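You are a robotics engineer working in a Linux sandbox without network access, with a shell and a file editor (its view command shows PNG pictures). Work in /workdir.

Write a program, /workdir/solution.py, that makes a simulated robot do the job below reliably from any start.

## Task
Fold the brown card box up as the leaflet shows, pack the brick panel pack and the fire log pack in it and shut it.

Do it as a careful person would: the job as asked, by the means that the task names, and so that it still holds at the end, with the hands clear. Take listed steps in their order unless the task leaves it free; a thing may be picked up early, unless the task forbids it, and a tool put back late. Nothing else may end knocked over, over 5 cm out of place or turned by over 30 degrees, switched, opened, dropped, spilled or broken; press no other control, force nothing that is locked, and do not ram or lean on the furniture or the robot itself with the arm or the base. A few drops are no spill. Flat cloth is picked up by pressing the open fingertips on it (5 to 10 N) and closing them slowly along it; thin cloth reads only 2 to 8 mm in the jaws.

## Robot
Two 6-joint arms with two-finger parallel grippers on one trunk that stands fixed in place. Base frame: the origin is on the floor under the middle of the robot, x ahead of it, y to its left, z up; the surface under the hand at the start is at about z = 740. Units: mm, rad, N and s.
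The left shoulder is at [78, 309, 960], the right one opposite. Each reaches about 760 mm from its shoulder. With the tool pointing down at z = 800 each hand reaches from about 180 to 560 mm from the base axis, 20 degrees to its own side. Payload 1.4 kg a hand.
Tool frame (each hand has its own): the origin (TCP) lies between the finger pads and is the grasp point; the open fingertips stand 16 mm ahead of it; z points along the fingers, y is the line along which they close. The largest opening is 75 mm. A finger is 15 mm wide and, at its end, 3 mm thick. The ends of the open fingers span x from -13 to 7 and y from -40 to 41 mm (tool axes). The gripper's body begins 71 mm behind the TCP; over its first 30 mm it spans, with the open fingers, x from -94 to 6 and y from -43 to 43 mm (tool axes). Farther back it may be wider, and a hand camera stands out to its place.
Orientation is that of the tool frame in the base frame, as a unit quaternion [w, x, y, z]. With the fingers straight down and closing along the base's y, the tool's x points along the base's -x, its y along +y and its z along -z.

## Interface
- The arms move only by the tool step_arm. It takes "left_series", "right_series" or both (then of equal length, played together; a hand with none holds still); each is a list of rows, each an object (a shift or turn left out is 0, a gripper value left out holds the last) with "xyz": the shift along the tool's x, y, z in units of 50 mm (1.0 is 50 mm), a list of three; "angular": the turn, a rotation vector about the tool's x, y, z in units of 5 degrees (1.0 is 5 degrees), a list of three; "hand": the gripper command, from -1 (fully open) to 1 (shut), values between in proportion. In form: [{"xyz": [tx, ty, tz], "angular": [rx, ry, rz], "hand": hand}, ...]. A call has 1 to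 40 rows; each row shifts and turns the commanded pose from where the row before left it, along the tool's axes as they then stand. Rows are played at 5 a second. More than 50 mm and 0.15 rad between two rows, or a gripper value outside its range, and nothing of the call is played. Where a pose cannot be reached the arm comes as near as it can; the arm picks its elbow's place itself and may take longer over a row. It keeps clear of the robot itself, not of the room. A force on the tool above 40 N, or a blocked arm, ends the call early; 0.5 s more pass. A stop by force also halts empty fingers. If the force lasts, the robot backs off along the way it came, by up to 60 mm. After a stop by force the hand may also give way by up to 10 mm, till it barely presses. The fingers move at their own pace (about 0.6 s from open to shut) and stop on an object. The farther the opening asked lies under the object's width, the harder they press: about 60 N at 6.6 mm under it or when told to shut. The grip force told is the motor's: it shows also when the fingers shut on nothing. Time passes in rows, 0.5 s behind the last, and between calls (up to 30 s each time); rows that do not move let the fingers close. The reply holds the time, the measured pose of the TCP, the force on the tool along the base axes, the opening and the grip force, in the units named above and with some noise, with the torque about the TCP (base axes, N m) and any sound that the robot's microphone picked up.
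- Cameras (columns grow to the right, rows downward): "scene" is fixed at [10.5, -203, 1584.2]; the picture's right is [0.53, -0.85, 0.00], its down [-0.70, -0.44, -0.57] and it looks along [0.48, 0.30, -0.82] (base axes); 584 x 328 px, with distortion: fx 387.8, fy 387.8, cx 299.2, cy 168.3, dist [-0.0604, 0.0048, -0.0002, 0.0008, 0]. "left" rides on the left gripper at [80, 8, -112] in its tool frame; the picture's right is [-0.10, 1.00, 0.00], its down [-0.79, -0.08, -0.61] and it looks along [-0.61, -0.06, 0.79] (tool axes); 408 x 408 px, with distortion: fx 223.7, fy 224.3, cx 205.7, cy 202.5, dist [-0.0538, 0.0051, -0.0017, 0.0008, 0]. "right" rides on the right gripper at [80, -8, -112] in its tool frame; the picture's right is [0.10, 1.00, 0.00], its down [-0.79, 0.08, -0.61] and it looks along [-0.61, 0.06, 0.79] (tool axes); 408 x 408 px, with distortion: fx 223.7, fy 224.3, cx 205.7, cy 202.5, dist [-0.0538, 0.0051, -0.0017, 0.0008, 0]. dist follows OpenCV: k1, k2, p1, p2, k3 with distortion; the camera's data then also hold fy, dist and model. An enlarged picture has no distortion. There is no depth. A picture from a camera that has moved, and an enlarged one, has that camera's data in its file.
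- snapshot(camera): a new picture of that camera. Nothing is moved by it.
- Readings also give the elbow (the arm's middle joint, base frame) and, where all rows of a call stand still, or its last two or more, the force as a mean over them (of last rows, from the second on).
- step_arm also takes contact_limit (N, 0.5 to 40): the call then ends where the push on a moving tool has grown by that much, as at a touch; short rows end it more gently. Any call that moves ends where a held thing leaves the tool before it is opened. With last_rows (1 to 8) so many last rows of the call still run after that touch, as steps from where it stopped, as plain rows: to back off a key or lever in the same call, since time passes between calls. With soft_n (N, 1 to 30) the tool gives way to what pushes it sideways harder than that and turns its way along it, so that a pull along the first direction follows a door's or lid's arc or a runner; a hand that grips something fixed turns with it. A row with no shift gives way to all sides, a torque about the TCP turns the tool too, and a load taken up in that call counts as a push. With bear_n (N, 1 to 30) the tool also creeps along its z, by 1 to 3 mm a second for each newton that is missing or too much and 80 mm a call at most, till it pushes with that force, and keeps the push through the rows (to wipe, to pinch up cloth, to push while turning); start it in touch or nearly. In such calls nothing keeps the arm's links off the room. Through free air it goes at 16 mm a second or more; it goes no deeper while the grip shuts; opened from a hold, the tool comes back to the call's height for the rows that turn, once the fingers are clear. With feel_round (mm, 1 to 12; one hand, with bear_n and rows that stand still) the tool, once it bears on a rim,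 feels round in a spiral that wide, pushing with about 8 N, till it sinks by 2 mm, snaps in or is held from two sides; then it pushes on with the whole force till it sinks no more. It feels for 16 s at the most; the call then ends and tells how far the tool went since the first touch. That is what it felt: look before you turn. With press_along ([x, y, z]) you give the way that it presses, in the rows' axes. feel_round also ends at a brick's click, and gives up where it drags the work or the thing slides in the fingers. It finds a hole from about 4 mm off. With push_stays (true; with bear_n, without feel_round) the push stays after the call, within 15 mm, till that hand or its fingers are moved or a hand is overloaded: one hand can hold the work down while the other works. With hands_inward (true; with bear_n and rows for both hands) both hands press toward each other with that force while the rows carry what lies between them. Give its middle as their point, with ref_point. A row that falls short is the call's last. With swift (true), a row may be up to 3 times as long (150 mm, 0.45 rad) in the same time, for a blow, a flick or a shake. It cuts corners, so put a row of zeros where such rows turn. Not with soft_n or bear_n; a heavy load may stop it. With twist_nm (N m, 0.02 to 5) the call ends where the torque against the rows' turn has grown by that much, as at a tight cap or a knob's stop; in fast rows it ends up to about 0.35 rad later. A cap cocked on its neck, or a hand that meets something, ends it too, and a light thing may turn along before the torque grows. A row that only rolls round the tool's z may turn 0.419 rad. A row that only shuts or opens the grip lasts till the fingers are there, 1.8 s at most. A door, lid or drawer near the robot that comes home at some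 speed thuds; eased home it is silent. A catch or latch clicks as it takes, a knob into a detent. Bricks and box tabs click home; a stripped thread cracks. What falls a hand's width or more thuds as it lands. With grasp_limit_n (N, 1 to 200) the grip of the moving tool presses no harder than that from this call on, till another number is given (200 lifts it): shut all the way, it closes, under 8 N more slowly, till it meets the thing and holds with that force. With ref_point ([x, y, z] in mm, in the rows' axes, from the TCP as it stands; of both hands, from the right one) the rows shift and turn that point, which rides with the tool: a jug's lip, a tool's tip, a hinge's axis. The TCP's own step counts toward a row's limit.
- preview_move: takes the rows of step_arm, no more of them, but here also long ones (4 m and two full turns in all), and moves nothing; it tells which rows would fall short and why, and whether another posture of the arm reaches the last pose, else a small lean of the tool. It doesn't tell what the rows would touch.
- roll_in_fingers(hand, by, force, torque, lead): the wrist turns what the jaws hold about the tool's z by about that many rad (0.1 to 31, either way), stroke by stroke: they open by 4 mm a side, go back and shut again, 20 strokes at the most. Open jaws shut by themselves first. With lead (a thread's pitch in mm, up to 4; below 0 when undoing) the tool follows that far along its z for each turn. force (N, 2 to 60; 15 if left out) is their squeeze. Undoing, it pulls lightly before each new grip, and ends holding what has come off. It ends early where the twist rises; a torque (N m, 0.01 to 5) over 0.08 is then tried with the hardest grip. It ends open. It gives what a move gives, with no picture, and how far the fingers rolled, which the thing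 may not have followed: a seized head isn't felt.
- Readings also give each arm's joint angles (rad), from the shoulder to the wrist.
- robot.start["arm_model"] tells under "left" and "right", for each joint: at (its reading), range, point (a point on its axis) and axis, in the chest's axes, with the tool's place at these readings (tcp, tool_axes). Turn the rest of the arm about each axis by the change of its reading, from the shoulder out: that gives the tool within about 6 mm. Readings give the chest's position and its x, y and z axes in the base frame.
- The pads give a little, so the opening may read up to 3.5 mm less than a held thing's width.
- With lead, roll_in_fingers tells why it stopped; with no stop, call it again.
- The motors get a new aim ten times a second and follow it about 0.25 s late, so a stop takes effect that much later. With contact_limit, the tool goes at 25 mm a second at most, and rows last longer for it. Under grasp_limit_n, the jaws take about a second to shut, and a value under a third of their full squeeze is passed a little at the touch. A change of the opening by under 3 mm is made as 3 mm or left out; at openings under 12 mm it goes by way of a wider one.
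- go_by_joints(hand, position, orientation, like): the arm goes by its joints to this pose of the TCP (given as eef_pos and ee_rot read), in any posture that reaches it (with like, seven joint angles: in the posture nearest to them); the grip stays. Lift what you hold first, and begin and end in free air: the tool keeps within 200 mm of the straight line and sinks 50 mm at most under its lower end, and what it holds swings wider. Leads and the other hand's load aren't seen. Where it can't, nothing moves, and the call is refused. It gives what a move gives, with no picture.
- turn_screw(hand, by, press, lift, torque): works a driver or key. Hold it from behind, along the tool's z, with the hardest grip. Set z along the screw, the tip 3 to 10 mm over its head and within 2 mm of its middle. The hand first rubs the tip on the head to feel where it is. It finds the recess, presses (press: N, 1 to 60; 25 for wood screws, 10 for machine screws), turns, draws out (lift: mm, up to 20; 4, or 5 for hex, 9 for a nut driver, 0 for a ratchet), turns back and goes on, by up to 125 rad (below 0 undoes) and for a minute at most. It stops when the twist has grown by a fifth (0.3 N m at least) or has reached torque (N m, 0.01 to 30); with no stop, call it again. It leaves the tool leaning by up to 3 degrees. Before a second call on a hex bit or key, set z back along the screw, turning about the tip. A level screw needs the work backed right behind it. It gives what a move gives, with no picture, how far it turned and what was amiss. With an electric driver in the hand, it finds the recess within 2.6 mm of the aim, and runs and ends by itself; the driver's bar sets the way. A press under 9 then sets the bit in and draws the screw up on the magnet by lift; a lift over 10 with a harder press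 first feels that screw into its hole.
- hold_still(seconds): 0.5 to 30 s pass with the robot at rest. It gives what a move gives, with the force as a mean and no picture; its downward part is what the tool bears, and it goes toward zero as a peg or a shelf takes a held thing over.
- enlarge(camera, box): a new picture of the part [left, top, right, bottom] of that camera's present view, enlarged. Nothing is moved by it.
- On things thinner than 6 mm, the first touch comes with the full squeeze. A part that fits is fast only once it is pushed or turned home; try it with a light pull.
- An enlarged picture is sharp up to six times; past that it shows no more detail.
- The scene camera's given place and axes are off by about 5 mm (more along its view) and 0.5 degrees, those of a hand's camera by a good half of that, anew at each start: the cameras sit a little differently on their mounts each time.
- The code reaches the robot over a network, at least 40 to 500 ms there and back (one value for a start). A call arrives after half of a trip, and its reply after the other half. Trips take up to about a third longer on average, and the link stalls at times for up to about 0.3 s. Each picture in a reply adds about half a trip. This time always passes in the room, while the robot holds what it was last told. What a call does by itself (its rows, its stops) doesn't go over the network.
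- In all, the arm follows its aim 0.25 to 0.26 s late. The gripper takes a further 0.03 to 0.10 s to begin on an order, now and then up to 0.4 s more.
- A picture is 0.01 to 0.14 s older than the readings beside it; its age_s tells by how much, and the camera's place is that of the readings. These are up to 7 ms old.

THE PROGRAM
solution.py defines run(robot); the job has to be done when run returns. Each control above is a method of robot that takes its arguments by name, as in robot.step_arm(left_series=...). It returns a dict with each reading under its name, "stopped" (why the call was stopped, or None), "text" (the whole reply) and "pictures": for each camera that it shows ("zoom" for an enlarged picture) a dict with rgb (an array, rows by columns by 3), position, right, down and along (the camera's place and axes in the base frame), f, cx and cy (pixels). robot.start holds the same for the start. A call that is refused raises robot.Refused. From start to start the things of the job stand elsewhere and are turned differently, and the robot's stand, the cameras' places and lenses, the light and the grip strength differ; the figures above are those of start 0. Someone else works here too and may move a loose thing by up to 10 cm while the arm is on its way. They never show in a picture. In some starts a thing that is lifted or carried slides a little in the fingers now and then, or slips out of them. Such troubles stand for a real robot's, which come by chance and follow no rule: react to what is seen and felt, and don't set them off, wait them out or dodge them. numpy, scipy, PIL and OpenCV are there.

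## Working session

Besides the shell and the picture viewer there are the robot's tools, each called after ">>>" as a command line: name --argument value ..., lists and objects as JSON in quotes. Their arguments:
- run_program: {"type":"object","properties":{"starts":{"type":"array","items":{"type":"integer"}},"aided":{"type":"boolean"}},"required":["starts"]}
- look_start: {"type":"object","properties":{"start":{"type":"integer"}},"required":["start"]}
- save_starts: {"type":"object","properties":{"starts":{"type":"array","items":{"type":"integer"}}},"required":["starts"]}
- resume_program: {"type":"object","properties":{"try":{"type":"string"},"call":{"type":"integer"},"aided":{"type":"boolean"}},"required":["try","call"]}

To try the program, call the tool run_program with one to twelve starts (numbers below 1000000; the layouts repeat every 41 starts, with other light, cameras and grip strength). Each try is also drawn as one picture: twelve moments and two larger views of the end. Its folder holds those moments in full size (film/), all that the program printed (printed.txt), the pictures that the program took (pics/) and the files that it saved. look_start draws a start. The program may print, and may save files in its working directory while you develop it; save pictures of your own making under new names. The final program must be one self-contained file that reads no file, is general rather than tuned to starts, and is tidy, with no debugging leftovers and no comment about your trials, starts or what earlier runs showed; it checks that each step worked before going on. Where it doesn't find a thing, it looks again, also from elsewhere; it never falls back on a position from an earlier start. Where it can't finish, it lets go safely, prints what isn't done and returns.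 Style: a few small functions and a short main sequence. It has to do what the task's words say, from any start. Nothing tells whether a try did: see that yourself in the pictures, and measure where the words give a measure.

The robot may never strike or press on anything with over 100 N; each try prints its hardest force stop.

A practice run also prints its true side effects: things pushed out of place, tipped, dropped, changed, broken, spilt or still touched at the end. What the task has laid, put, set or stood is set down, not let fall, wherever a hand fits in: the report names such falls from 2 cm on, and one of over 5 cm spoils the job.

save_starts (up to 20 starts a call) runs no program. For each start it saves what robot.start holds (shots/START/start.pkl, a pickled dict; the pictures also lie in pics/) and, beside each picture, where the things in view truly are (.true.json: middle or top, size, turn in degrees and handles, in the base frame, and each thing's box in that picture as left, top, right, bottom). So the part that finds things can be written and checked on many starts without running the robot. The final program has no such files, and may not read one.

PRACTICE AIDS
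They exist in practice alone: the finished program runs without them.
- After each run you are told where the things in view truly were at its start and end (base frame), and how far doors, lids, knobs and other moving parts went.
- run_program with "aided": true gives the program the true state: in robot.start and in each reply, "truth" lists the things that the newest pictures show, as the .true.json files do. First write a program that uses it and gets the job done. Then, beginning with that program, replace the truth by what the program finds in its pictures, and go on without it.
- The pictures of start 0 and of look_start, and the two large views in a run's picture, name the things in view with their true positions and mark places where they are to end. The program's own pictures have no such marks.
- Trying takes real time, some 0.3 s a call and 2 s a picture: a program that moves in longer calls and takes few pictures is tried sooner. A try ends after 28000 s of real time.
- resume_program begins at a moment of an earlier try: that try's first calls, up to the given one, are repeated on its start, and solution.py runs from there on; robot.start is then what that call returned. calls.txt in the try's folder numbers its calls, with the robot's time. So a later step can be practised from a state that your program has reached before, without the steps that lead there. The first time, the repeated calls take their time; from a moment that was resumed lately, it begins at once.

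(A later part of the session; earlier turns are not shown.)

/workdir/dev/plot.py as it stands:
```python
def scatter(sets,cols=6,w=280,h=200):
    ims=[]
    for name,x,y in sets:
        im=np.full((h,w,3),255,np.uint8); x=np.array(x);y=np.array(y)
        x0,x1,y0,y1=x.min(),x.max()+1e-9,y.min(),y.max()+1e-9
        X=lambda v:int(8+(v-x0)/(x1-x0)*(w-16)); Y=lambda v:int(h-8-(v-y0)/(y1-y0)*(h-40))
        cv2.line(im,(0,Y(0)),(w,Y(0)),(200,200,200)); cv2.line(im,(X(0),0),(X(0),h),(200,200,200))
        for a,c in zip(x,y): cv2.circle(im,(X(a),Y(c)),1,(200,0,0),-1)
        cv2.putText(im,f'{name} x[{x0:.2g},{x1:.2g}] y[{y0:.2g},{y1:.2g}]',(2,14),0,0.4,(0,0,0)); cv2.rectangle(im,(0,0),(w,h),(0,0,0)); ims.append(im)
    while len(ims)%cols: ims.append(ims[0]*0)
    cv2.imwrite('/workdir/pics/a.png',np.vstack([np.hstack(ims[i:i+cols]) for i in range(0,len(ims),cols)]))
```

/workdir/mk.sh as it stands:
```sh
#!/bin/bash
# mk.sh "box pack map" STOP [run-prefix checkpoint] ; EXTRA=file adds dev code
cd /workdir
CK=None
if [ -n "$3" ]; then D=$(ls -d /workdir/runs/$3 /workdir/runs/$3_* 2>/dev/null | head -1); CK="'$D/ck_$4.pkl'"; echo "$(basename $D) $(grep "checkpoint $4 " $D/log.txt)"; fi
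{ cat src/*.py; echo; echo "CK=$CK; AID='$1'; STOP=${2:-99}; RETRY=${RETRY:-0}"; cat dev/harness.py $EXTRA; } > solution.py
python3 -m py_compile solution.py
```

```bash
cd /workdir && RETRY=25 ./mk.sh "" 99 && cat sm.sh sl.sh mv.sh
```

```text
#!/bin/bash
# sm.sh run-number: what went wrong, per start
for d in /workdir/runs/$1_start*; do r=$(basename $d); python3 - $d <<'PY'
import sys,re,collections
L=open(sys.argv[1]+'/log.txt').read().split('\n'); n=collections.Counter(); bad=[]
for l in L:
    m=re.match(r' > (.*?) #(\d+)',l)
    if m: n[m.group(1).strip()]+=1; at=m.group(2)
    if l.startswith('!!') or 'Failed:' in l or 'Error' in l: bad.append(f'#{at} '+l[:110])
    if ' False ' in l: bad.append(f'#{at} '+' '.join(l.split()[:5]))
    if re.match(r'  #\d+',l) and 'click' not in l: bad.append(re.sub(r' \w+=-?\d+','',l)[:230])
rep={k:v for k,v in n.items() if v>{'calibrate':2,'shift':3}.get(k,1)}
end=[l for l in L if l.startswith((' > DONE',' > end'))]
print(sys.argv[1][14:],re.sub(r' (LFE|RFE|LS|RS|LBE|RBE|front|inner)=(8[5-9]|9[0-5])','',end[0]) if end else 'NO END','\n   repeats',rep,*['\n   '+b for b in bad[:8]])
PY
done
#!/bin/bash
# sl.sh run...: shut_lid, one line a run: hand u,z / box y / lid / tuck
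for r in "$@"; do d=$(ls -d runs/$r runs/${r}_* 2>/dev/null | head -1); python3 - $d <<'PY'
import sys,re
L=[l for l in open(sys.argv[1]+'/moves.txt') if re.search(r's (shut_lid|steady<shut)',l)]
g=lambda l,k:(re.findall(rf' {k}=(-?\d+)',l)+['0'])[0]
y0=int(re.search(r'box\(\d+,(-?\d+)',L[0])[1])
print(sys.argv[1][5:],'wings',g(L[0],'LW'),g(L[0],'RW'),'|',*[f"{int(g(l,'lid'))+int(g(l,'back'))-90}/{g(l,'tuck')}@{int(re.search(r'box.[0-9]+,(-?[0-9]+)',l)[1])-y0}" for l in L[3:]])
PY
done
#!/bin/bash
# mv.sh run pattern [keep-regex]: calls, with only the angles that match
d=$(ls -d /workdir/runs/$1 /workdir/runs/$1_* 2>/dev/null | head -1)
grep -E "$2" $d/moves.txt | python3 -c "
import sys,re
keep=sys.argv[1]
for l in sys.stdin:
    l=re.sub(r' (\w+)=-?\d+',lambda m:m.group(0) if re.fullmatch(keep,m.group(1)) else '',l.rstrip()); l=re.sub(r' \d+s ([a-z_]+)\S*',r' \1',l,count=1); print(l[:200])" "${3:-.*}"
```

>>> run_program --starts '[35,76,32,73]' --aided true

```text
start 35: the program ran to its end; ended at 132 s after 84 calls; force stops 0; side effects: none; picture: runs/111_start35/film.png
truly, at the start (base frame, mm): brown card box middle [476.0, -106.0, 741.0], turned -173.0 degrees; brick panel pack middle [663.0, -1.0, 748.0], turned 65.0 degrees; brown card box inside top [476.0, -107.0, 743.0], turned -173.0 degrees; fire log pack middle [614.0, 99.0, 748.0], turned -166.0 degrees; brown card box inner wall middle [459.0, 40.0, 741.0], turned to -0.0 degrees (shut 90.0, open 0.0); leaflet middle [556.0, 333.0, 873.0], turned 9.0 degrees; brown card box wall top middle [462.0, 12.0, 741.0], turned to -0.0 degrees (shut 90.0, open 0.0); brown card box right front ear middle [364.0, -28.0, 741.0], turned to -0.0 degrees (shut 90.0, open 0.0);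 brown card box front wall middle [465.0, -17.0, 741.0], turned to -0.0 degrees (shut 90.0, open 0.0); brown card box right lid wing middle [407.0, -292.0, 741.0], turned to 0.0 degrees (shut 90.0, open 0.0); brown card box left front ear middle [567.0, -4.0, 741.0], turned to -0.0 degrees (shut 90.0, open 0.0); brown card box right side middle [375.0, -118.0, 741.0], turned to -0.0 degrees (shut 90.0, open 0.0); brown card box lid flap middle [506.0, -358.0, 741.0], turned to -0.0 degrees (shut 90.0, open 0.0); brown card box right back ear middle [385.0, -206.0, 741.0], turned to 0.0 degrees (shut 90.0, open 0.0); brown card box lid middle [497.0, -279.0, 741.0], turned to -0.0 degrees (shut 90.0, open 0.0); brown card box left side middle [577.0, -94.0, 741.0], turned to -0.0 degrees (shut 90.0, open 0.0)
truly, at the end (base frame, mm): brown card box middle [476.0, -106.0, 741.0], turned -173.0 degrees; brick panel pack middle [663.0, -1.0, 748.0], turned 65.0 degrees; brown card box inside top [476.0, -107.0, 743.0], turned -173.0 degrees; fire log pack middle [614.0, 99.0, 748.0], turned -166.0 degrees; brown card box right back ear middle [385.0, -206.0, 741.0], turned to 0.0 degrees (shut 90.0, open 0.0); brown card box right lid wing middle [407.0, -292.0, 741.0], turned to 0.0 degrees (shut 90.0, open 0.0); brown card box right side middle [375.0, -118.0, 741.0], turned to -0.0 degrees (shut 90.0, open 0.0); brown card box lid middle [497.0, -279.0, 741.0], turned to -0.0 degrees (shut 90.0, open 0.0); brown card box back wall middle [487.0, -195.0, 741.0], turned to -0.0 degrees (shut 90.0, open 0.0); leaflet middle [556.0, 333.0, 873.0], turned 9.0 degrees; brown card box lid flap middle [506.0, -358.0, 741.0], turned to -0.0 degrees (shut 90.0, open 0.0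); brown card box right front ear middle [364.0, -28.0, 741.0], turned to -0.0 degrees (shut 90.0, open 0.0); brown card box left lid wing middle [587.0, -271.0, 741.0], turned to 0.0 degrees (shut 90.0, open 0.0); brown card box left back ear middle [588.0, -182.0, 741.0], turned to 0.0 degrees (shut 90.0, open 0.0); brown card box front wall middle [465.0, -17.0, 741.0], turned to -0.0 degrees (shut 90.0, open 0.0); brown card box left side middle [577.0, -94.0, 741.0], turned to -0.0 degrees (shut 90.0, open 0.0)
truly, parts that move: brown card box inner wall turns from 90 (shut) to 0 (open) degrees: -0 at the start, -0 to -0 on the way, -0 at the end; brown card box wall top turns from 90 (shut) to 0 (open) degrees: -0 at the start, -0 to -0 on the way, -0 at the end; brown card box right front ear turns from 90 (shut) to 0 (open) degrees: -0 at the start, -0 to -0 on the way, -0 at the end; brown card box front wall turns from 90 (shut) to 0 (open) degrees: -0 at the start, -0 to -0 on the way, -0 at the end; brown card box right lid wing turns from 90 (shut) to 0 (open) degrees: 0 at the start, 0 to 0 on the way, 0 at the end; brown card box left front ear turns from 90 (shut) to 0 (open) degrees: -0 at the start, -0 to -0 on the way, -0 at the end; brown card box right side turns from 90 (shut) to 0 (open) degrees: -0 at the start, -0 to -0 on the way, -0 at the end; brown card box lid flap turns from 90 (shut) to 0 (open) degrees: -0 at the start, -0 to -0 on the way, -0 at the end
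The table ends on the right, so the job is done mirrored: left and right are changed over from here on.

start 76: the program ran to its end; ended at 175 s after 101 calls; force stops 0; side effects: none; picture: runs/111_start76/film.png
truly, at the start (base frame, mm): brown card box middle [476.0, -106.0, 741.0], turned -173.0 degrees; brick panel pack middle [663.0, -1.0, 748.0], turned 65.0 degrees; brown card box inside top [476.0, -107.0, 743.0], turned -173.0 degrees; fire log pack middle [614.0, 99.0, 748.0], turned -166.0 degrees; brown card box right side middle [375.0, -118.0, 741.0], turned to -0.0 degrees (shut 90.0, open 0.0); brown card box right back ear middle [385.0, -206.0, 741.0], turned to 0.0 degrees (shut 90.0, open 0.0); brown card box right front ear middle [364.0, -28.0, 741.0], turned to -0.0 degrees (shut 90.0, open 0.0); brown card box right lid wing middle [407.0, -292.0, 741.0], turned to 0.0 degrees (shut 90.0, open 0.0); brown card box inner wall middle [459.0, 40.0, 741.0], turned to -0.0 degrees (shut 90.0, open 0.0); brown card box back wall middle [487.0, -195.0, 741.0], turned to -0.0 degrees (shut 90.0, open 0.0); brown card box wall top middle [462.0, 12.0, 741.0], turned to -0.0 degrees (shut 90.0, open 0.0); brown card box front wall middle [465.0, -17.0, 741.0], turned to -0.0 degrees (shut 90.0, open 0.0); brown card box lid middle [497.0, -279.0, 741.0], turned to -0.0 degrees (shut 90.0, open 0.0); brown card box left side middle [577.0, -94.0, 741.0], turned to -0.0 degrees (shut 90.0, open 0.0); brown card box lid flap middle [506.0, -358.0, 741.0], turned to -0.0 degrees (shut 90.0, open 0.0); brown card box left back ear middle [588.0, -182.0, 741.0], turned to 0.0 degrees (shut 90.0, open 0.0)
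truly, at the end (base frame, mm): brown card box middle [476.0, -106.0, 741.0], turned -173.0 degrees; brick panel pack middle [663.0, -1.0, 748.0], turned 65.0 degrees; brown card box inside top [476.0, -107.0, 743.0], turned -173.0 degrees; fire log pack middle [614.0, 99.0, 748.0], turned -166.0 degrees; brown card box right back ear middle [385.0, -206.0, 741.0], turned to 0.0 degrees (shut 90.0, open 0.0); brown card box right lid wing middle [407.0, -292.0, 741.0], turned to 0.0 degrees (shut 90.0, open 0.0); brown card box right side middle [375.0, -118.0, 741.0], turned to -0.0 degrees (shut 90.0, open 0.0); leaflet middle [556.0, 333.0, 873.0], turned 9.0 degrees; brown card box lid middle [497.0, -279.0, 741.0], turned to -0.0 degrees (shut 90.0, open 0.0); brown card box back wall middle [487.0, -195.0, 741.0], turned to -0.0 degrees (shut 90.0, open 0.0); brown card box lid flap middle [506.0, -358.0, 741.0], turned to -0.0 degrees (shut 90.0, open 0.0); brown card box right front ear middle [364.0, -28.0, 741.0], turned to -0.0 degrees (shut 90.0, open 0.0); brown card box left lid wing middle [587.0, -271.0, 741.0], turned to 0.0 degrees (shut 90.0, open 0.0); brown card box left back ear middle [588.0, -182.0, 741.0], turned to 0.0 degrees (shut 90.0, open 0.0); brown card box front wall middle [465.0, -17.0, 741.0], turned to -0.0 degrees (shut 90.0, open 0.0); brown card box left side middle [577.0, -94.0, 741.0], turned to -0.0 degrees (shut 90.0, open 0.0)
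truly, parts that move: brown card box right side turns from 90 (shut) to 0 (open) degrees: -0 at the start, -0 to -0 on the way, -0 at the end; brown card box right back ear turns from 90 (shut) to 0 (open) degrees: 0 at the start, 0 to 0 on the way, 0 at the end; brown card box right front ear turns from 90 (shut) to 0 (open) degrees: -0 at the start, -0 to -0 on the way, -0 at the end; brown card box right lid wing turns from 90 (shut) to 0 (open) degrees: 0 at the start, 0 to 0 on the way, 0 at the end; brown card box inner wall turns from 90 (shut) to 0 (open) degrees: -0 at the start, -0 to -0 on the way, -0 at the end; brown card box back wall turns from 90 (shut) to 0 (open) degrees: -0 at the start, -0 to -0 on the way, -0 at the end; brown card box wall top turns from 90 (shut) to 0 (open) degrees: -0 at the start, -0 to -0 on the way, -0 at the end; brown card box front wall turns from 90 (shut) to 0 (open) degrees: -0 at the start, -0 to -0 on the way, -0 at the end
The table ends on the right, so the job is done mirrored: left and right are changed over from here on.

start 32: the program ran to its end; ended at 1859 s after 945 calls; force stops 0; side effects: none; picture: runs/111_start32/film.png
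truly, at the start (base frame, mm): brown card box middle [334.0, 190.0, 741.0], turned -128.0 degrees; brick panel pack middle [539.0, -66.0, 748.0], turned 9.0 degrees; brown card box inside top [335.0, 189.0, 743.0], turned -128.0 degrees; fire log pack middle [657.0, -12.0, 748.0], turned 56.0 degrees; brown card box right side middle [271.0, 110.0, 741.0], turned to -0.0 degrees (shut 90.0, open 0.0); brown card box front wall middle [264.0, 246.0, 741.0], turned to -0.0 degrees (shut 90.0, open 0.0); brown card box right front ear middle [200.0, 166.0, 741.0], turned to -0.0 degrees (shut 90.0, open 0.0); brown card box wall top middle [241.0, 264.0, 741.0], turned to -0.0 degrees (shut 90.0, open 0.0); brown card box inner wall middle [218.0, 281.0, 741.0], turned to -0.0 degrees (shut 90.0, open 0.0); brown card box back wall middle [405.0, 134.0, 741.0], turned to -0.0 degrees (shut 90.0, open 0.0); brown card box right back ear middle [341.0, 55.0, 741.0], turned to 0.0 degrees (shut 90.0, open 0.0); brown card box left side middle [397.0, 270.0, 741.0], turned to -0.0 degrees (shut 90.0, open 0.0); brown card box left front ear middle [327.0, 326.0, 741.0], turned to -0.0 degrees (shut 90.0, open 0.0); brown card box left back ear middle [467.0, 215.0, 741.0], turned to 0.0 degrees (shut 90.0, open 0.0); brown card box lid middle [471.0, 82.0, 741.0], turned to -0.0 degrees (shut 90.0, open 0.0); brown card box right lid wing middle [417.0, 9.0, 741.0], turned to 0.0 degrees (shut 90.0, open 0.0)
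truly, at the end (base frame, mm): brass tie rod middle [505.0, -158.0, 836.0], turned 90.0 degrees; brown card box wall top middle [371.0, -31.0, 793.0], turned to 90.4 degrees (shut 90.0, open 0.0); brown card box front wall middle [371.0, -35.0, 767.0], turned to 89.4 degrees (shut 90.0, open 0.0); brown card box inner wall middle [371.0, -27.0, 767.0], turned to 88.8 degrees (shut 90.0, open 0.0); brown card box lid middle [371.0, 37.0, 789.0], turned to 95.2 degrees (shut 90.0, open 0.0); brown card box lid flap middle [371.0, -23.0, 765.0], turned to 84.5 degrees (shut 90.0, open 0.0); brown card box left lid wing middle [299.0, 34.0, 771.0], turned to 90.7 degrees (shut 90.0, open 0.0); brown card box left side middle [294.0, 29.0, 767.0], turned to 89.8 degrees (shut 90.0, open 0.0); brown card box back wall middle [370.0, 95.0, 767.0], turned to 87.7 degrees (shut 90.0, open 0.0); brown card box right side middle [447.0, 30.0, 767.0], turned to 89.8 degrees (shut 90.0, open 0.0); stair tread middle [483.0, -270.0, 773.0], turned 96.0 degrees; stair tread middle [603.0, -157.0, 773.0], turned 84.0 degrees; stair tread middle [546.0, -268.0, 773.0], turned 95.0 degrees
truly, parts that move: brown card box right side turns from 90 (shut) to 0 (open) degrees: -0 at the start, -0 to 144.9 on the way, 89.8 at the end; brown card box front wall turns from 90 (shut) to 0 (open) degrees: -0 at the start, -0 to 90.6 on the way, 89.4 at the end; brown card box right front ear turns from 90 (shut) to 0 (open) degrees: -0 at the start, -24.2 to 150 on the way, 89.6 at the end; brown card box wall top turns from 90 (shut) to 0 (open) degrees: -0 at the start, -0 to 98.5 on the way, 90.4 at the end; brown card box inner wall turns from 90 (shut) to 0 (open) degrees: -0 at the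 start, -0 to 108.2 on the way, 88.8 at the end; brown card box back wall turns from 90 (shut) to 0 (open) degrees: -0 at the start, -2.6 to 90.7 on the way, 87.7 at the end; brown card box right back ear turns from 90 (shut) to 0 (open) degrees: 0 at the start, -24.1 to 161.5 on the way, 89.6 at the end; brown card box left side turns from 90 (shut) to 0 (open) degrees: -0 at the start, -0 to 146.7 on the way, 89.8 at the end

start 73: the program ran to its end; ended at 2042 s after 996 calls; force stops 0; side effects: none; picture: runs/111_start73/film.png
truly, at the start (base frame, mm): brown card box middle [334.0, 190.0, 741.0], turned -128.0 degrees; brick panel pack middle [539.0, -66.0, 748.0], turned 9.0 degrees; brown card box inside top [335.0, 189.0, 743.0], turned -128.0 degrees; fire log pack middle [657.0, -12.0, 748.0], turned 56.0 degrees; brass tie rod middle [505.0, -158.0, 836.0], turned 90.0 degrees; brown card box back wall middle [405.0, 134.0, 741.0], turned to -0.0 degrees (shut 90.0, open 0.0); brown card box left side middle [397.0, 270.0, 741.0], turned to -0.0 degrees (shut 90.0, open 0.0); brown card box front wall middle [264.0, 246.0, 741.0], turned to -0.0 degrees (shut 90.0, open 0.0); brown card box right side middle [271.0, 110.0, 741.0], turned to -0.0 degrees (shut 90.0, open 0.0); brown card box left back ear middle [467.0, 215.0, 741.0], turned to 0.0 degrees (shut 90.0, open 0.0); brown card box wall top middle [241.0, 264.0, 741.0], turned to -0.0 degrees (shut 90.0, open 0.0); brown card box right back ear middle [341.0, 55.0, 741.0], turned to 0.0 degrees (shut 90.0, open 0.0); brown card box left front ear middle [327.0, 326.0, 741.0], turned to -0.0 degrees (shut 90.0, open 0.0); brown card box right front ear middle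 [200.0, 166.0, 741.0], turned to -0.0 degrees (shut 90.0, open 0.0); brown card box right lid wing middle [417.0, 9.0, 741.0], turned to 0.0 degrees (shut 90.0, open 0.0); brown card box inner wall middle [218.0, 281.0, 741.0], turned to -0.0 degrees (shut 90.0, open 0.0)
truly, at the end (base frame, mm): brass tie rod middle [505.0, -158.0, 836.0], turned 90.0 degrees; brown card box wall top middle [372.0, -27.0, 793.0], turned to 89.8 degrees (shut 90.0, open 0.0); brown card box front wall middle [372.0, -30.0, 767.0], turned to 89.4 degrees (shut 90.0, open 0.0); brown card box inner wall middle [372.0, -23.0, 767.0], turned to 89.4 degrees (shut 90.0, open 0.0); brown card box lid flap middle [372.0, -19.0, 766.0], turned to 85.0 degrees (shut 90.0, open 0.0); brown card box lid middle [372.0, 41.0, 790.0], turned to 94.8 degrees (shut 90.0, open 0.0); brown card box left lid wing middle [301.0, 39.0, 771.0], turned to 95.2 degrees (shut 90.0, open 0.0); brown card box left side middle [295.0, 34.0, 767.0], turned to 89.7 degrees (shut 90.0, open 0.0); brown card box back wall middle [372.0, 99.0, 767.0], turned to 87.8 degrees (shut 90.0, open 0.0); brown card box right side middle [448.0, 34.0, 767.0], turned to 89.7 degrees (shut 90.0, open 0.0); stair tread middle [483.0, -270.0, 773.0], turned 96.0 degrees; stair tread middle [603.0, -157.0, 773.0], turned 84.0 degrees; stair tread middle [546.0, -268.0, 773.0], turned 95.0 degrees
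truly, parts that move: brown card box back wall turns from 90 (shut) to 0 (open) degrees: -0 at the start, -2.4 to 90.6 on the way, 87.8 at the end; brown card box left side turns from 90 (shut) to 0 (open) degrees: -0 at the start, -0 to 144.2 on the way, 89.7 at the end; brown card box front wall turns from 90 (shut) to 0 (open) degrees: -0 at the start, -0.1 to 90.6 on the way, 89.4 at the end; brown card box right side turns from 90 (shut) to 0 (open) degrees: -0 at the start, -0 to 146.7 on the way, 89.7 at the end; brown card box left back ear turns from 90 (shut) to 0 (open) degrees: 0 at the start, -22.2 to 154.6 on the way, 90 at the end; brown card box wall top turns from 90 (shut) to 0 (open) degrees: -0 at the start, -0 to 98.7 on the way, 89.8 at the end; brown card box right back ear turns from 90 (shut) to 0 (open) degrees: 0 at the start, -27.9 to 158.6 on the way, 90.1 at the end; brown card box left front ear turns from 90 (shut) to 0 (open) degrees: -0 at the start, -22.3 to 150.7 on the way, 89.6 at the end
```

```bash
cd /workdir && ./sm.sh 111; cat runs/111_start35/log.txt; tail -12 runs/111_start76/log.txt
```

```text
111_start32  > DONE #945 box(371,30;90) back=88 LW=91 lid=95 RW=93 top=90 tuck=84 
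   repeats {'drag': 2, 'lift right side': 2, 'lift left side': 2, 'fold_wing right': 2, 'lift tuck': 2}
111_start73  > DONE #996 box(372,34;90) back=88 LW=95 lid=95 RW=100 top=90 tuck=85 
   repeats {'drag': 2, 'lift right side': 2, 'lift left side': 2, 'lift right wing': 2, 'lift left wing': 2, 'lift tuck': 2}
   edge v1 [ 230. -330.  740.]
!! The table ends on the right, so the job is done mirrored: left and right are changed over from here on.
   MIRRORED
   box v2 0.78 d[-4.5 -0.5  0. ] 
   calib v3 12 0.61 d[-7.3  8.  -0.1] 
 > calibrate  #74 box(476,106;83) 
   edge v4 [230. 314. 740.]
  #78 126s travel<post<survey R[-525.9 97.1 294.4] e[40.3 -0.6 -10.6] w74.8 the left forearm leant on something, up to 12 N | stops so far: 1 | stopped in row 8 (left hand): the arm was blocked; the commanded pose is now the measured one
 > survey  #78 box(476,106;83) 
=75, settle=False)
    ~~~~~~~~~~^^^^^^^^^^^^^^^^^^^^^^^^^^^^^^^^^^^^^^^^^^^^^^^^^^^^^^^^^^^^^^^^^^^^^^^^^^^^^^^^^^^^^^^^^^^^
  File "solution.py", line 366, in travel
    self.run(self.sweep(q), grip=grip, rest=2)
    ~~~~~~~~^^^^^^^^^^^^^^^^^^^^^^^^^^^^^^^^^^
  File "solution.py", line 318, in run
    self.cell.play({self: self.with_grip(self.rows(goals, push), grip)}, rest)
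    ~~~~~~~~~~~~~~^^^^^^^^^^^^^^^^^^^^^^^^^^^^^^^^^^^^^^^^^^^^^^^^^^^^^^^^^^^^
  File "solution.py", line 453, in play
    raise Failed('a move was stopped: ' + (stop or 'out of reach'))
<run_path>.Failed: a move was stopped: stopped in row 8 (left hand): the arm was blocked; the commanded pose is now the measured one

 > end #78 box(476,106;83) 
  #79 127s <lambda><let_go R[-527. 97.6 293.7] e[-1.1 0.4 -0.7] w74.8 stops so far: 1
  #80 128s <lambda><let_go R[-527. 97.6 293.7] e[-1.1 0.4 -0.7] w74.8 stops so far: 1
  #81 129s start_afresh<let_go stops so far: 1
  #82 130s <lambda><let_go L[142.1 164.1 281.1] e[0.6 -1.4 -1.8] w75.0 stops so far: 1
  #83 131s <lambda><let_go L[142.1 163.5 281.2] e[0.6 -1.9 -1.7] w75.0 stops so far: 1
  #84 132s start_afresh<let_go stops so far: 1
    ~~~~~~~~~~~~~~^^^^^^^^^^^^^^^^^^^^^^^^^^^^^^^^^^^^^^^^^^^^^^^^^^^^^^^^^^^^
  File "solution.py", line 453, in play
    raise Failed('a move was stopped: ' + (stop or 'out of reach'))
<run_path>.Failed: a move was stopped: stopped in row 8 (left hand): the arm was blocked (forearm on something outside); the commanded pose is now the measured one

 > end #95 box(476,106;83) 
  #96 168s <lambda><let_go R[-527.4 93.9 293.5] e[-1.1 0.7 -0.2] w75.0 stops so far: 1
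  #97 170s <lambda><let_go R[-527.4 93.9 293.5] e[-1.1 0.7 -0.2] w75.0 stops so far: 1
  #98 171s start_afresh<let_go stops so far: 1
  #99 172s <lambda><let_go L[140.7 166.4 280.6] e[-0.4 -0.4 -1.2] w74.7 stops so far: 1
  #100 174s <lambda><let_go L[140.7 166.4 280.6] e[-0.4 -0.4 -1.2] w74.7 stops so far: 1
  #101 175s start_afresh<let_go stops so far: 1Traceback (most recent call last):
  File "<stdin>", line 6, in <module>
NameError: name 'at' is not defined
Traceback (most recent call last):
  File "<stdin>", line 6, in <module>
NameError: name 'at' is not defined
```

View /workdir/runs/111_start35/film.png

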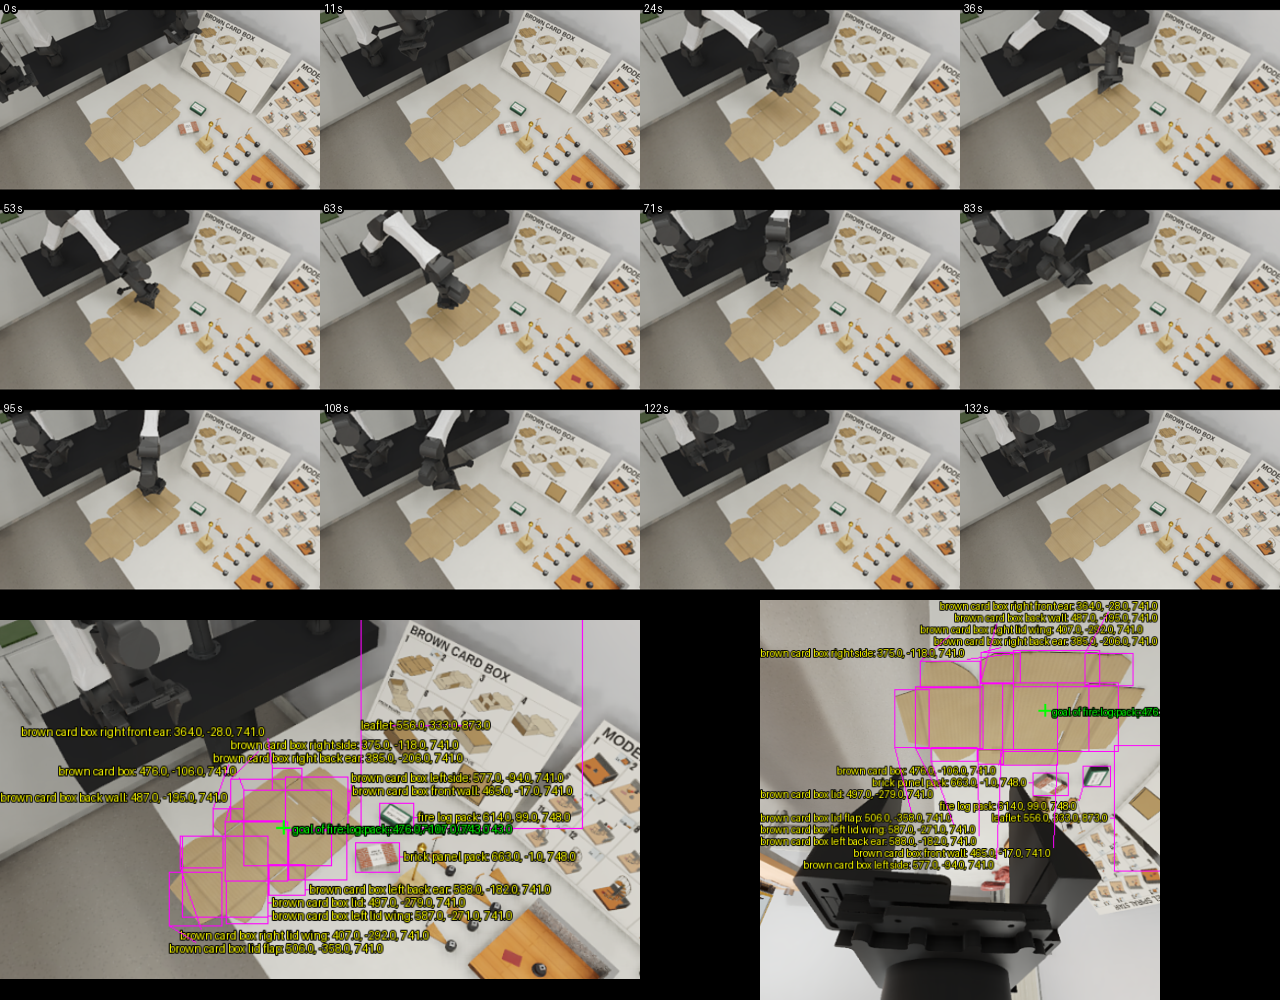

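```bash
cd /workdir && ls runs/111_start35 runs/111_start35/film runs/111_start35/pics; cat runs/111_start76/log.txt | head -20; tail -12 runs/111_start35/moves.txt | cut -c1-200
```

```text
runs/111_start35:
calls.txt
film
film.png
log.txt
moves.txt
pics
printed.txt
solution.py
v001_edge.pkl
v002_box.pkl
v003_calib.pkl
v004_edge.pkl

runs/111_start35/film:
00_0s.png
01_11s.png
02_24s.png
03_36s.png
04_53s.png
05_63s.png
06_71s.png
07_83s.png
08_95s.png
09_108s.png
10_122s.png
11_132s.png

runs/111_start35/pics:
000_left.json
000_left.png
000_right.json
000_right.png
000_scene.json
000_scene.png
003_right.json
003_right.png
008_right.json
008_right.png
009_left.json
009_left.png
010_scene.json
010_scene.png
018_right.json
018_right.png
023_right.json
023_right.png
031_right.json
031_right.png
038_right.json
038_right.png
042_right.json
042_right.png
048_right.json
048_right.png
060_left.json
060_left.png
065_left.json
065_left.png
071_left.json
071_left.png
076_left.json
076_left.png
081_left.json
081_left.png
088_left.json
088_left.png
095_right.json
095_right.png
   edge v1 [ 230. -326.  740.]
!! The table ends on the right, so the job is done mirrored: left and right are changed over from here on.
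   MIRRORED
   box v2 0.79 d[-4.5 -0.5  0. ] 
   calib v3 12 0.65 d[-6.7  9.4 -0. ] 
 > calibrate  #91 box(476,106;83) 
   edge v4 [230. 314. 740.]
  #95 167s travel<post<survey R[-526.3 93.2 293.8] e[40.4 -4.1 -11.2] w75.0 the left forearm leant on something, up to 19 N | stops so far: 1 | stopped in row 8 (left hand): the arm was blocked (forearm on something outside); the commanded pose is now the measured one
 > survey  #95 box(476,106;83) 
~~^^^^^^^^^^^^^^^^^^^^^^^^^^^^^^^^^^^^^^^^^^^^^^^^^^^^^^^^^^^^^^^^^^^^^^^^^^^^^^^^^^^^^^^^^^^^
  File "solution.py", line 366, in travel
    self.run(self.sweep(q), grip=grip, rest=2)
    ~~~~~~~~^^^^^^^^^^^^^^^^^^^^^^^^^^^^^^^^^^
  File "solution.py", line 318, in run
    self.cell.play({self: self.with_grip(self.rows(goals, push), grip)}, rest)
    ~~~~~~~~~~~~~~^^^^^^^^^^^^^^^^^^^^^^^^^^^^^^^^^^^^^^^^^^^^^^^^^^^^^^^^^^^^
  File "solution.py", line 453, in play
    raise Failed('a move was stopped: ' + (stop or 'out of reach'))
<run_path>.Failed: a move was stopped: stopped in row 8 (left hand): the arm was blocked (forearm on something outside); the commanded pose is now the measured one

#71 113s wait<peer<looks_at_blank box(476,106;83)  
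#73 115s rise<post<away R[-44.4 77.8 98.9] e[2.8 -0.2 4.1] w0.0 box(476,106;83)  
#74 119s travel<post<away R[-369.1 121.4 289.] e[-0. -0.5 4.] w74.8 box(476,106;83)  
#75 122s travel<post<side_edge L[141.7 166.3 282.3] e[0.9 0.4 -2.7] w75.0 box(476,106;83)  
#76 123s wait<peer<side_edge box(476,106;83)  
#78 126s travel<post<survey R[-525.9 97.1 294.4] e[40.3 -0.6 -10.6] w74.8 box(476,106;83)  the left forearm leant on something, up to 12 N | stops so far: 1 | stopped in row 8 (left hand): the arm was
#79 127s <lambda><let_go R[-527. 97.6 293.7] e[-1.1 0.4 -0.7] w74.8 box(476,106;83)  stops so far: 1
#80 128s <lambda><let_go R[-527. 97.6 293.7] e[-1.1 0.4 -0.7] w74.8 box(476,106;83)  stops so far: 1
#81 129s start_afresh<let_go box(476,106;83)  stops so far: 1
#82 130s <lambda><let_go L[142.1 164.1 281.1] e[0.6 -1.4 -1.8] w75.0 box(476,106;83)  stops so far: 1
#83 131s <lambda><let_go L[142.1 163.5 281.2] e[0.6 -1.9 -1.7] w75.0 box(476,106;83)  stops so far: 1
#84 132s start_afresh<let_go box(476,106;83)  stops so far: 1
```

```bash
cd /workdir && python3 -c "
import cv2,numpy as np
d='runs/111_start35/pics/'
a=cv2.resize(cv2.imread(d+'000_scene.png'),None,fx=2.1,fy=2.1,interpolation=cv2.INTER_CUBIC)
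r=np.hstack([cv2.imread(d+n) for n in ('000_left.png','009_left.png','088_left.png')])
a=a[:,:r.shape[1]]
cv2.imwrite('/tmp/a.png',np.vstack([a,r]))
"; cat runs/111_start35/pics/000_scene.json; cat runs/111_start35/pics/000_left.json; echo; sed -n 74,80p runs/111_start35/calls.txt | cut -c1-300
```

```text
{"position": [972.7, -371.4, 1619.4], "right": [0.6154, 0.7882, 0.0], "down": [0.644, -0.5028, -0.5766], "along": [-0.4545, 0.3548, -0.817], "f": 423.5, "cx": 299.2, "cy": 168.3, "fy": 423.6, "dist": [-0.0604, 0.0048, -0.0002, 0.0008, 0], "model": "radial", "age_s": 0.051}{"position": [276.4, 176.9, 1062.3], "right": [0.1017, 0.9948, -0.005], "down": [0.7844, -0.0771, 0.6154], "along": [0.6119, -0.0665, -0.7881], "f": 223.7, "cx": 205.7, "cy": 202.5, "fy": 224.3, "dist": [-0.0538, 0.0051, -0.0017, 0.0008, 0], "model": "radial", "age_s": 0.043}
74 119.4 s step_arm
75 122.1 s step_arm
76 123.2 s hold_still
77 123.3 s snapshot
78 125.5 s step_arm
79 126.6 s step_arm
80 128.0 s step_arm
```

View /tmp/a.png

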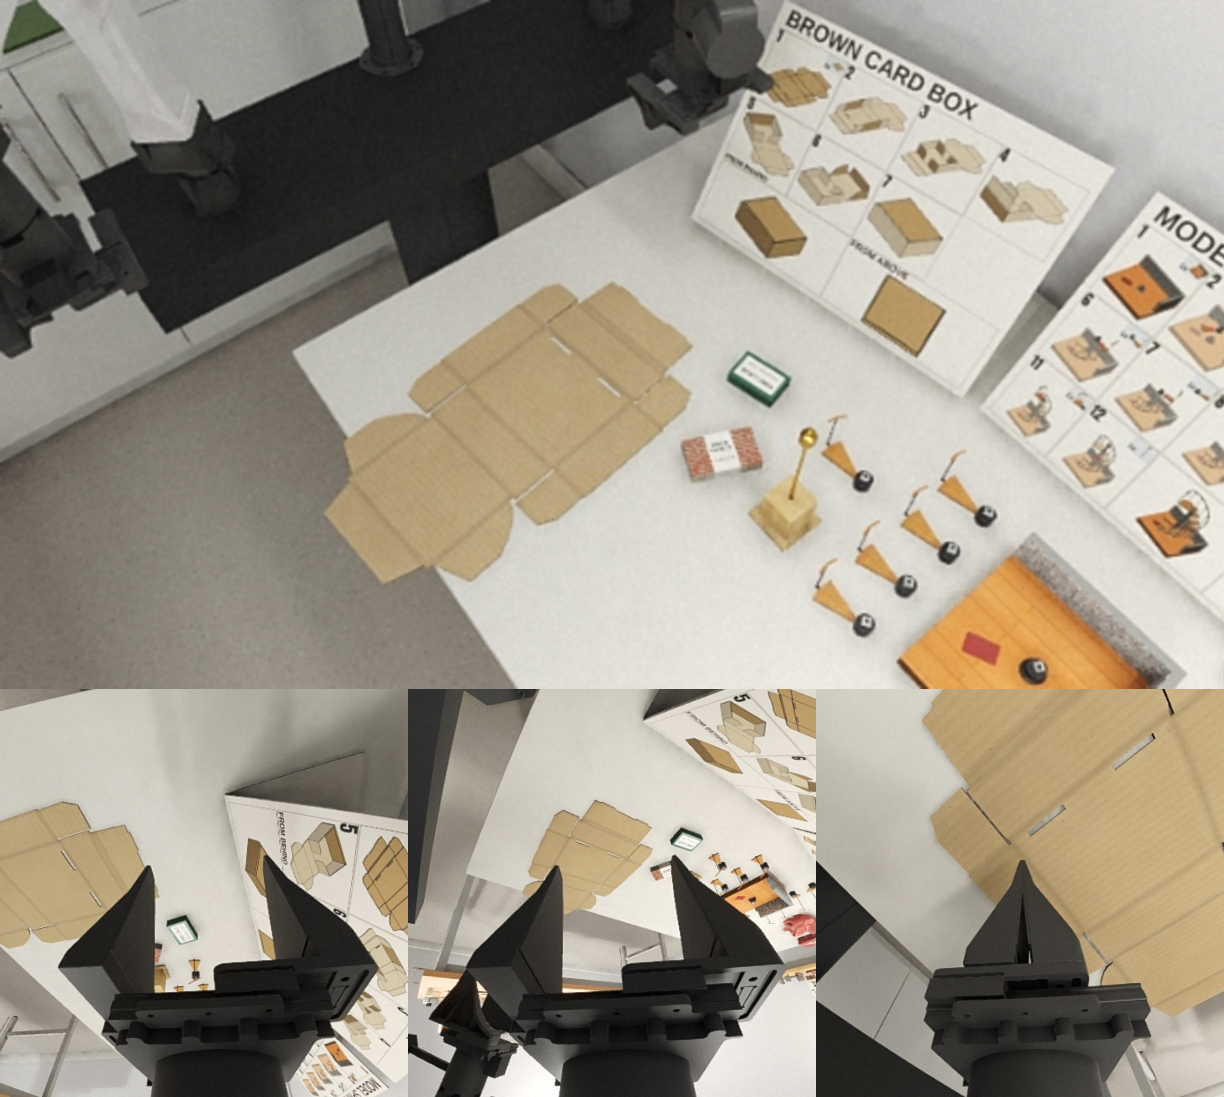

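```bash
cd /workdir && cat dev/fake.py; cat drys.sh dry.sh off.sh
```

```text
_rows=Arm.rows
def rows_(self,goals,push=None,way=None):
    self.__dict__.setdefault('_t',[]).extend(goals); return _rows(self,goals,push,way)
Arm.rows=rows_; Arm.trace=property(lambda s:s.__dict__.setdefault('_t',[])); Arm.learn=lambda s:None
class Fake:
    class Refused(Exception): pass
    def __init__(s,start,cell=None):
        s.start=start; s.r={k:v for k,v in (cell.last if cell else start).items() if k!='pictures'}; s.r['text']=''; s.r['stopped']=None
        s.arms={k:Arm(None,k,start) for k in('left','right')}
        s.aim={k:(getattr(cell,k).aim.copy() if cell else a.rest.copy()) for k,a in s.arms.items()}
        for a in s.arms.values(): a.truly=a.fk
    def step_arm(s,**kw):
        r=dict(s.r); c=s.spy.cell; s.g={A.side:r[A.name+'_gripper_width'] for A in c.arms}
        for A in c.arms:
            if not hasattr(A,'now'): A.now=A.goal
        n=max(len(kw.get(k+'_series') or []) for k in s.arms)
        G={A.side:A.trace[:] for A in c.arms}
        for i in range(max(map(len,G.values()))):
            for A in c.arms:
                if i<len(G[A.side]): A.now=G[A.side][i]
                s.g[A.side]=A.grip
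            clearance(s)
        for A in c.arms: A.trace.clear()
        for k,a in s.arms.items():
            rows=kw.get(k+'_series') or []
            assert len(rows)<=40
            q=np.array(r[k+'_joint angles'])
            for row in rows:
                p,R=a.fk(s.aim[k])[:2]; p=p-R@TIP; d=np.array(row.get('xyz',[0,0,0]))*50; w=np.radians(np.array(row.get('angular',[0,0,0]))*5)
                assert np.linalg.norm(d)<=50 and np.linalg.norm(w)<=0.15,(d,w)
                p,R=p+R@d,R@rmat(w); s.aim[k],m=a.ik(p+R@TIP,R,s.aim[k],0)
                if m>1: log('FAKE miss',k,m)
                q[JOINTS]=next(A for A in c.arms if A.name==k).goal
                if 'hand' in row: r[k+'_gripper_width']=round((1-row['hand'])*37.5,1)
            r[k+'_joint angles']=list(q)
            if rows and (e:=np.abs(s.aim[k]-next(A for A in c.arms if A.name==k).aim).max())>0.08: log('!! FAKE aim differs',k,round(e,2))
        r['time']+=0.5+0.2*max(len(kw.get(k+'_series') or []) for k in s.arms); s.r=r
        return r
    def hold_still(s,**kw): return s.r
    def go_by_joints(s,**kw): return s.r
    def snapshot(s,camera): return dict(s.r,pictures={camera:s.start['pictures'][camera]})
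    def enlarge(s,camera,box): return dict(s.r,pictures={'zoom':s.start['pictures'][camera]})
from scipy.spatial import cKDTree
def cloud(opening):
    rng=np.random.default_rng(0); P=[]
    for S in hand_solids(opening)+[block((60,108),(-30,30),(-112,-160)),block((-20,80),(-8,8),(-140,-160))]:
        for i in range(len(S)):
            for j in range(i): P.append(np.linspace(S[i],S[j],int(np.linalg.norm(S[i]-S[j])/7)+2))
    return np.vstack(P)
_cl={}
def body(a,q,g):
    g=int(round(g/5)*5)
    if g not in _cl: _cl[g]=cloud(g)
    p,R,pts,_=a.truly(q); H=_cl[g]@R.T+p
    links=np.vstack([np.linspace(pts[i],pts[i+1],12) for i in (1,2,3)]+[np.linspace(pts[4],p+R@vec(-44,0,-150),5)])
    return H,_cl[g],links
def guard(H,L,s):
    own=np.vstack([L[:12],np.linspace(vec(60,300*s,830),vec(60,300*s,960),6)])
    return min(np.hypot(np.maximum(H[:,0]-148,0),np.maximum(H[:,2]-828,0)).min()-32,cKDTree(own).query(H)[0].min()-90)
def boxcloud(c):
    P=[];N=[]
    for n,(R,t) in panel_frames(c.angles).items():
        o=np.array(PANELS[n][3],float); E=np.vstack([np.linspace(a,b,int(np.linalg.norm(a-b)/4)+2) for a,b in zip(o,np.roll(o,-1,0))]); E=np.vstack([E,(E+E.mean(0))/2])
        P.append((np.c_[E,np.full(len(E),1.4)]@R.T+t)@c.turn.T+c.origin); N+=[n]*len(E)
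    return np.vstack(P),N
RODS={0:(555,-309),1:(455,-209),2:(555,-359),3:(505,-309),4:(505,-259),5:(555,-309),6:(505,-309),7:(505,-259),8:(555,-309),9:(455,-209),10:(555,-209),11:(555,-359),12:(505,-209),13:(555,-159),14:(555,-259),15:(505,-309),16:(505,-159),17:(605,-359),18:(505,-259),19:(455,-209),25:(455,-159),32:(505,-158),35:(770,0)}
_n=int(re.search(r'start(\d+)',CK).group(1)) if CK else int(os.environ.get('S',0))
WORST={}; ROD=vec(*RODS[_n])
REC=[]
def clearance(f):
    c=f.spy.cell
    if not getattr(c,'found',0) and not CK and _n!=35 or os.environ.get('QUICK'): return
    if 'shift' in [x.function for x in __import__('inspect').stack(0)] and f.g['right']<5: return
    B={a.side:body(a,a.now,f.g[a.side]) for a in c.arms}; os.environ.get('REC') and REC.append((B,boxcloud(c)[0]))
    (H1,_,L1),(H2,_,L2)=B.values(); t1,t2=cKDTree(H1),cKDTree(H2)
    d={'hands':min(t1.query(H2)[0].min(),t1.query(L2)[0].min()-36,t2.query(L1)[0].min()-36,cKDTree(L1).query(L2)[0].min()-72)}
    P,N=boxcloud(c); T=cKDTree(P)
    for k,(H,loc,L) in B.items():
        hi=loc[:,2]<-55; dd,ii=T.query(H[hi]); j=dd.argmin(); d[f'{k}{"cam" if loc[hi][j,0]>20 else ""}-{N[ii[j]]}']=dd[j]
        fi=(loc[:,2]>=-55)&(loc[:,2]<-14); dd,ii=T.query(H[fi]); j=dd.argmin(); d[f'{k}finger-{N[ii[j]]}']=dd[j]+7
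        d[k+'-table']=H[hi,2].min()-TABLE
        d[k+'-guard']=guard(H,L,1 if k=='left' else -1)+10
        rod=np.linspace(vec(*ROD,745),vec(*ROD,926),20); t=cKDTree(rod); d[k+'-rod']=min(t.query(H)[0].min()-8,t.query(L)[0].min()-44)
    if _n==35:
        m=MIRROR if c.mirrored else 1; lf=cKDTree((np.array([(x,193*(h-.5),265*h) for x in range(-210,211,6) for h in np.linspace(0,1,55)])@rz(9).T+vec(556,333,740))*m)
        for k,(H,loc,L) in B.items(): d[k+'-leaflet rod']=min(lf.query(H)[0].min(),lf.query(L)[0].min()-36)
        d['box-leaflet rod']=lf.query(P)[0].min()
    for a in c.arms: d[a.side+'-J6']=np.degrees(np.minimum(a.now-a.limits[:,0],a.limits[:,1]-a.now)).min()+5
    d['box-rod']=np.abs(P[:,:2]-ROD).max(1).min()-28
    for k,v in d.items():
        if v<WORST.get(k,999): WORST[k]=v; WHERE[k]=(c.right if 'right-' in k or k=='hands' else c.left).truly((c.right if 'right-' in k or k=='hands' else c.left).now)[0],[x.function for x in __import__('inspect').stack(0)][4:9]
WHERE={}
def best_hold(c,other,since,us,vs,lx=range(-30,31,10),ly=range(-40,41,10),rolls=range(-90,91,30),top=4):
    w='left' if other.side=='right' else 'right'; rec=REC[since:]
    tH=cKDTree(np.vstack([b[w][0][::3] for b,_ in rec])); tL=cKDTree(np.vstack([b[w][2] for b,_ in rec])); tB=cKDTree(np.vstack([p for _,p in rec[::5]])); out=[]
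    nominal=rz(90*round(c.heading/90)).T
    for u in us:
      for v in vs:
        for a in [(x,y,r) for x in lx for y in ly for r in rolls]:
            R=c.turn@nominal@tool(*a); p=c.at(u,v,3); H=_cl[0][::5]@R.T+p; hi=_cl[0][::5,2]<-25
            d=(tH.query(H,distance_upper_bound=70)[0].min(),tB.query(H[hi],distance_upper_bound=40)[0].min())
            out.append((min(d[0],60,2*d[1])-0.15*np.hypot(*a[:2])-0.02*abs(a[2]),u,v,a,d))
    out.sort(key=lambda o:-o[0]); n=0
    for sc,u,v,a,d in out:
        R=c.turn@nominal@tool(*a); p=c.at(u,v,3)
        if not other.reaches([(p,R),(p+UP*90,R)]): continue
        q=other.ik(p,R,other.rest)[0]; H,_,L=body(other,q,0)
        dl=min(tL.query(H)[0].min()-36,tH.query(L)[0].min()-36,tL.query(L)[0].min()-72); foot=guard(H,L,other.sign)
        if dl<20 or foot<8: continue
        log('   HOLD',other.side,u,v,a,np.round(d),round(dl),round(foot)); n+=1
        if n>=top: break
_note=note
def note(c,s):
    w={k:int(v) for k,v in WORST.items() if v<(int(os.environ.get('HD',25)) if k=='hands' or 'rod' in k else 4 if 'finger' in k else 10) and ('finger' not in k or os.environ.get('FING'))}; WORST.clear()
    if w or s.startswith('DONE'): log('  >',s,w,*[WHERE[k] for k in w if 'rod' in k or k=='hands' or 'guard' in k])
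_Spy=Spy
class Spy(_Spy):
    def __init__(s,r): super().__init__(r); r.spy=s
import json,glob
_st=pickle.load(open(f'/workdir/shots/{_n}/start.pkl','rb'))
_st['truth']=[t for f in glob.glob(f'/workdir/shots/{_n}/pics/*.true.json') for t in json.load(open(f))['things']]+[dict(name='brass tie rod',centre=[*ROD,836])]
Arm.clasp=(lambda old:lambda s,f:(old(s,f),{12:45}.get(f,3))[1])(Arm.clasp)
_put=put_in
def put_in(c,name,v): _put(c,name,v); c.packs[name]=np.r_[c.at(3,v,0)[:2],c.heading]
os.chdir('/tmp'); run(Fake(_st,thaw(None,CK) if CK else None))
#!/bin/bash
cd /workdir; printf '%s\n' "$@" | xargs -P2 -I{} sh -c 'S={} ./dry.sh > /tmp/dry_{}.txt'
for s in "$@"; do echo "-- $s"; grep '^ >\|^!!\|^Failed\|Error' /tmp/dry_$s.txt | sed -E "s/'left-[a-z]* back ear': [6-9],? ?//; s/'[a-z]*-J6': [89],? ?//g; s/'left-tuck': 0, 'left-right wing': 7//" | grep -v '[^E] {}$' | awk '!s[$0]++' | cut -c1-200 | head -12; done
#!/bin/bash
cd /workdir; export OMP_NUM_THREADS=1 OPENBLAS_NUM_THREADS=1; cat solution.py dev/fake.py > /tmp/dry_$$.py; python3 /tmp/dry_$$.py | sed -E 's/\[ +/[/g; s/ +/ /g; s/ \]/]/g'; rm /tmp/dry_$$.py
#!/bin/bash
# run a script offline with the library
cd /workdir; export OMP_NUM_THREADS=1 OPENBLAS_NUM_THREADS=1; { cat src/*.py; echo; echo "CK=None; AID=str(); STOP=99; RETRY=9"; cat dev/harness.py dev/plot.py; cat "$@"; } > /tmp/off_$$.py; python3 /tmp/off_$$.py; rm /tmp/off_$$.py
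```

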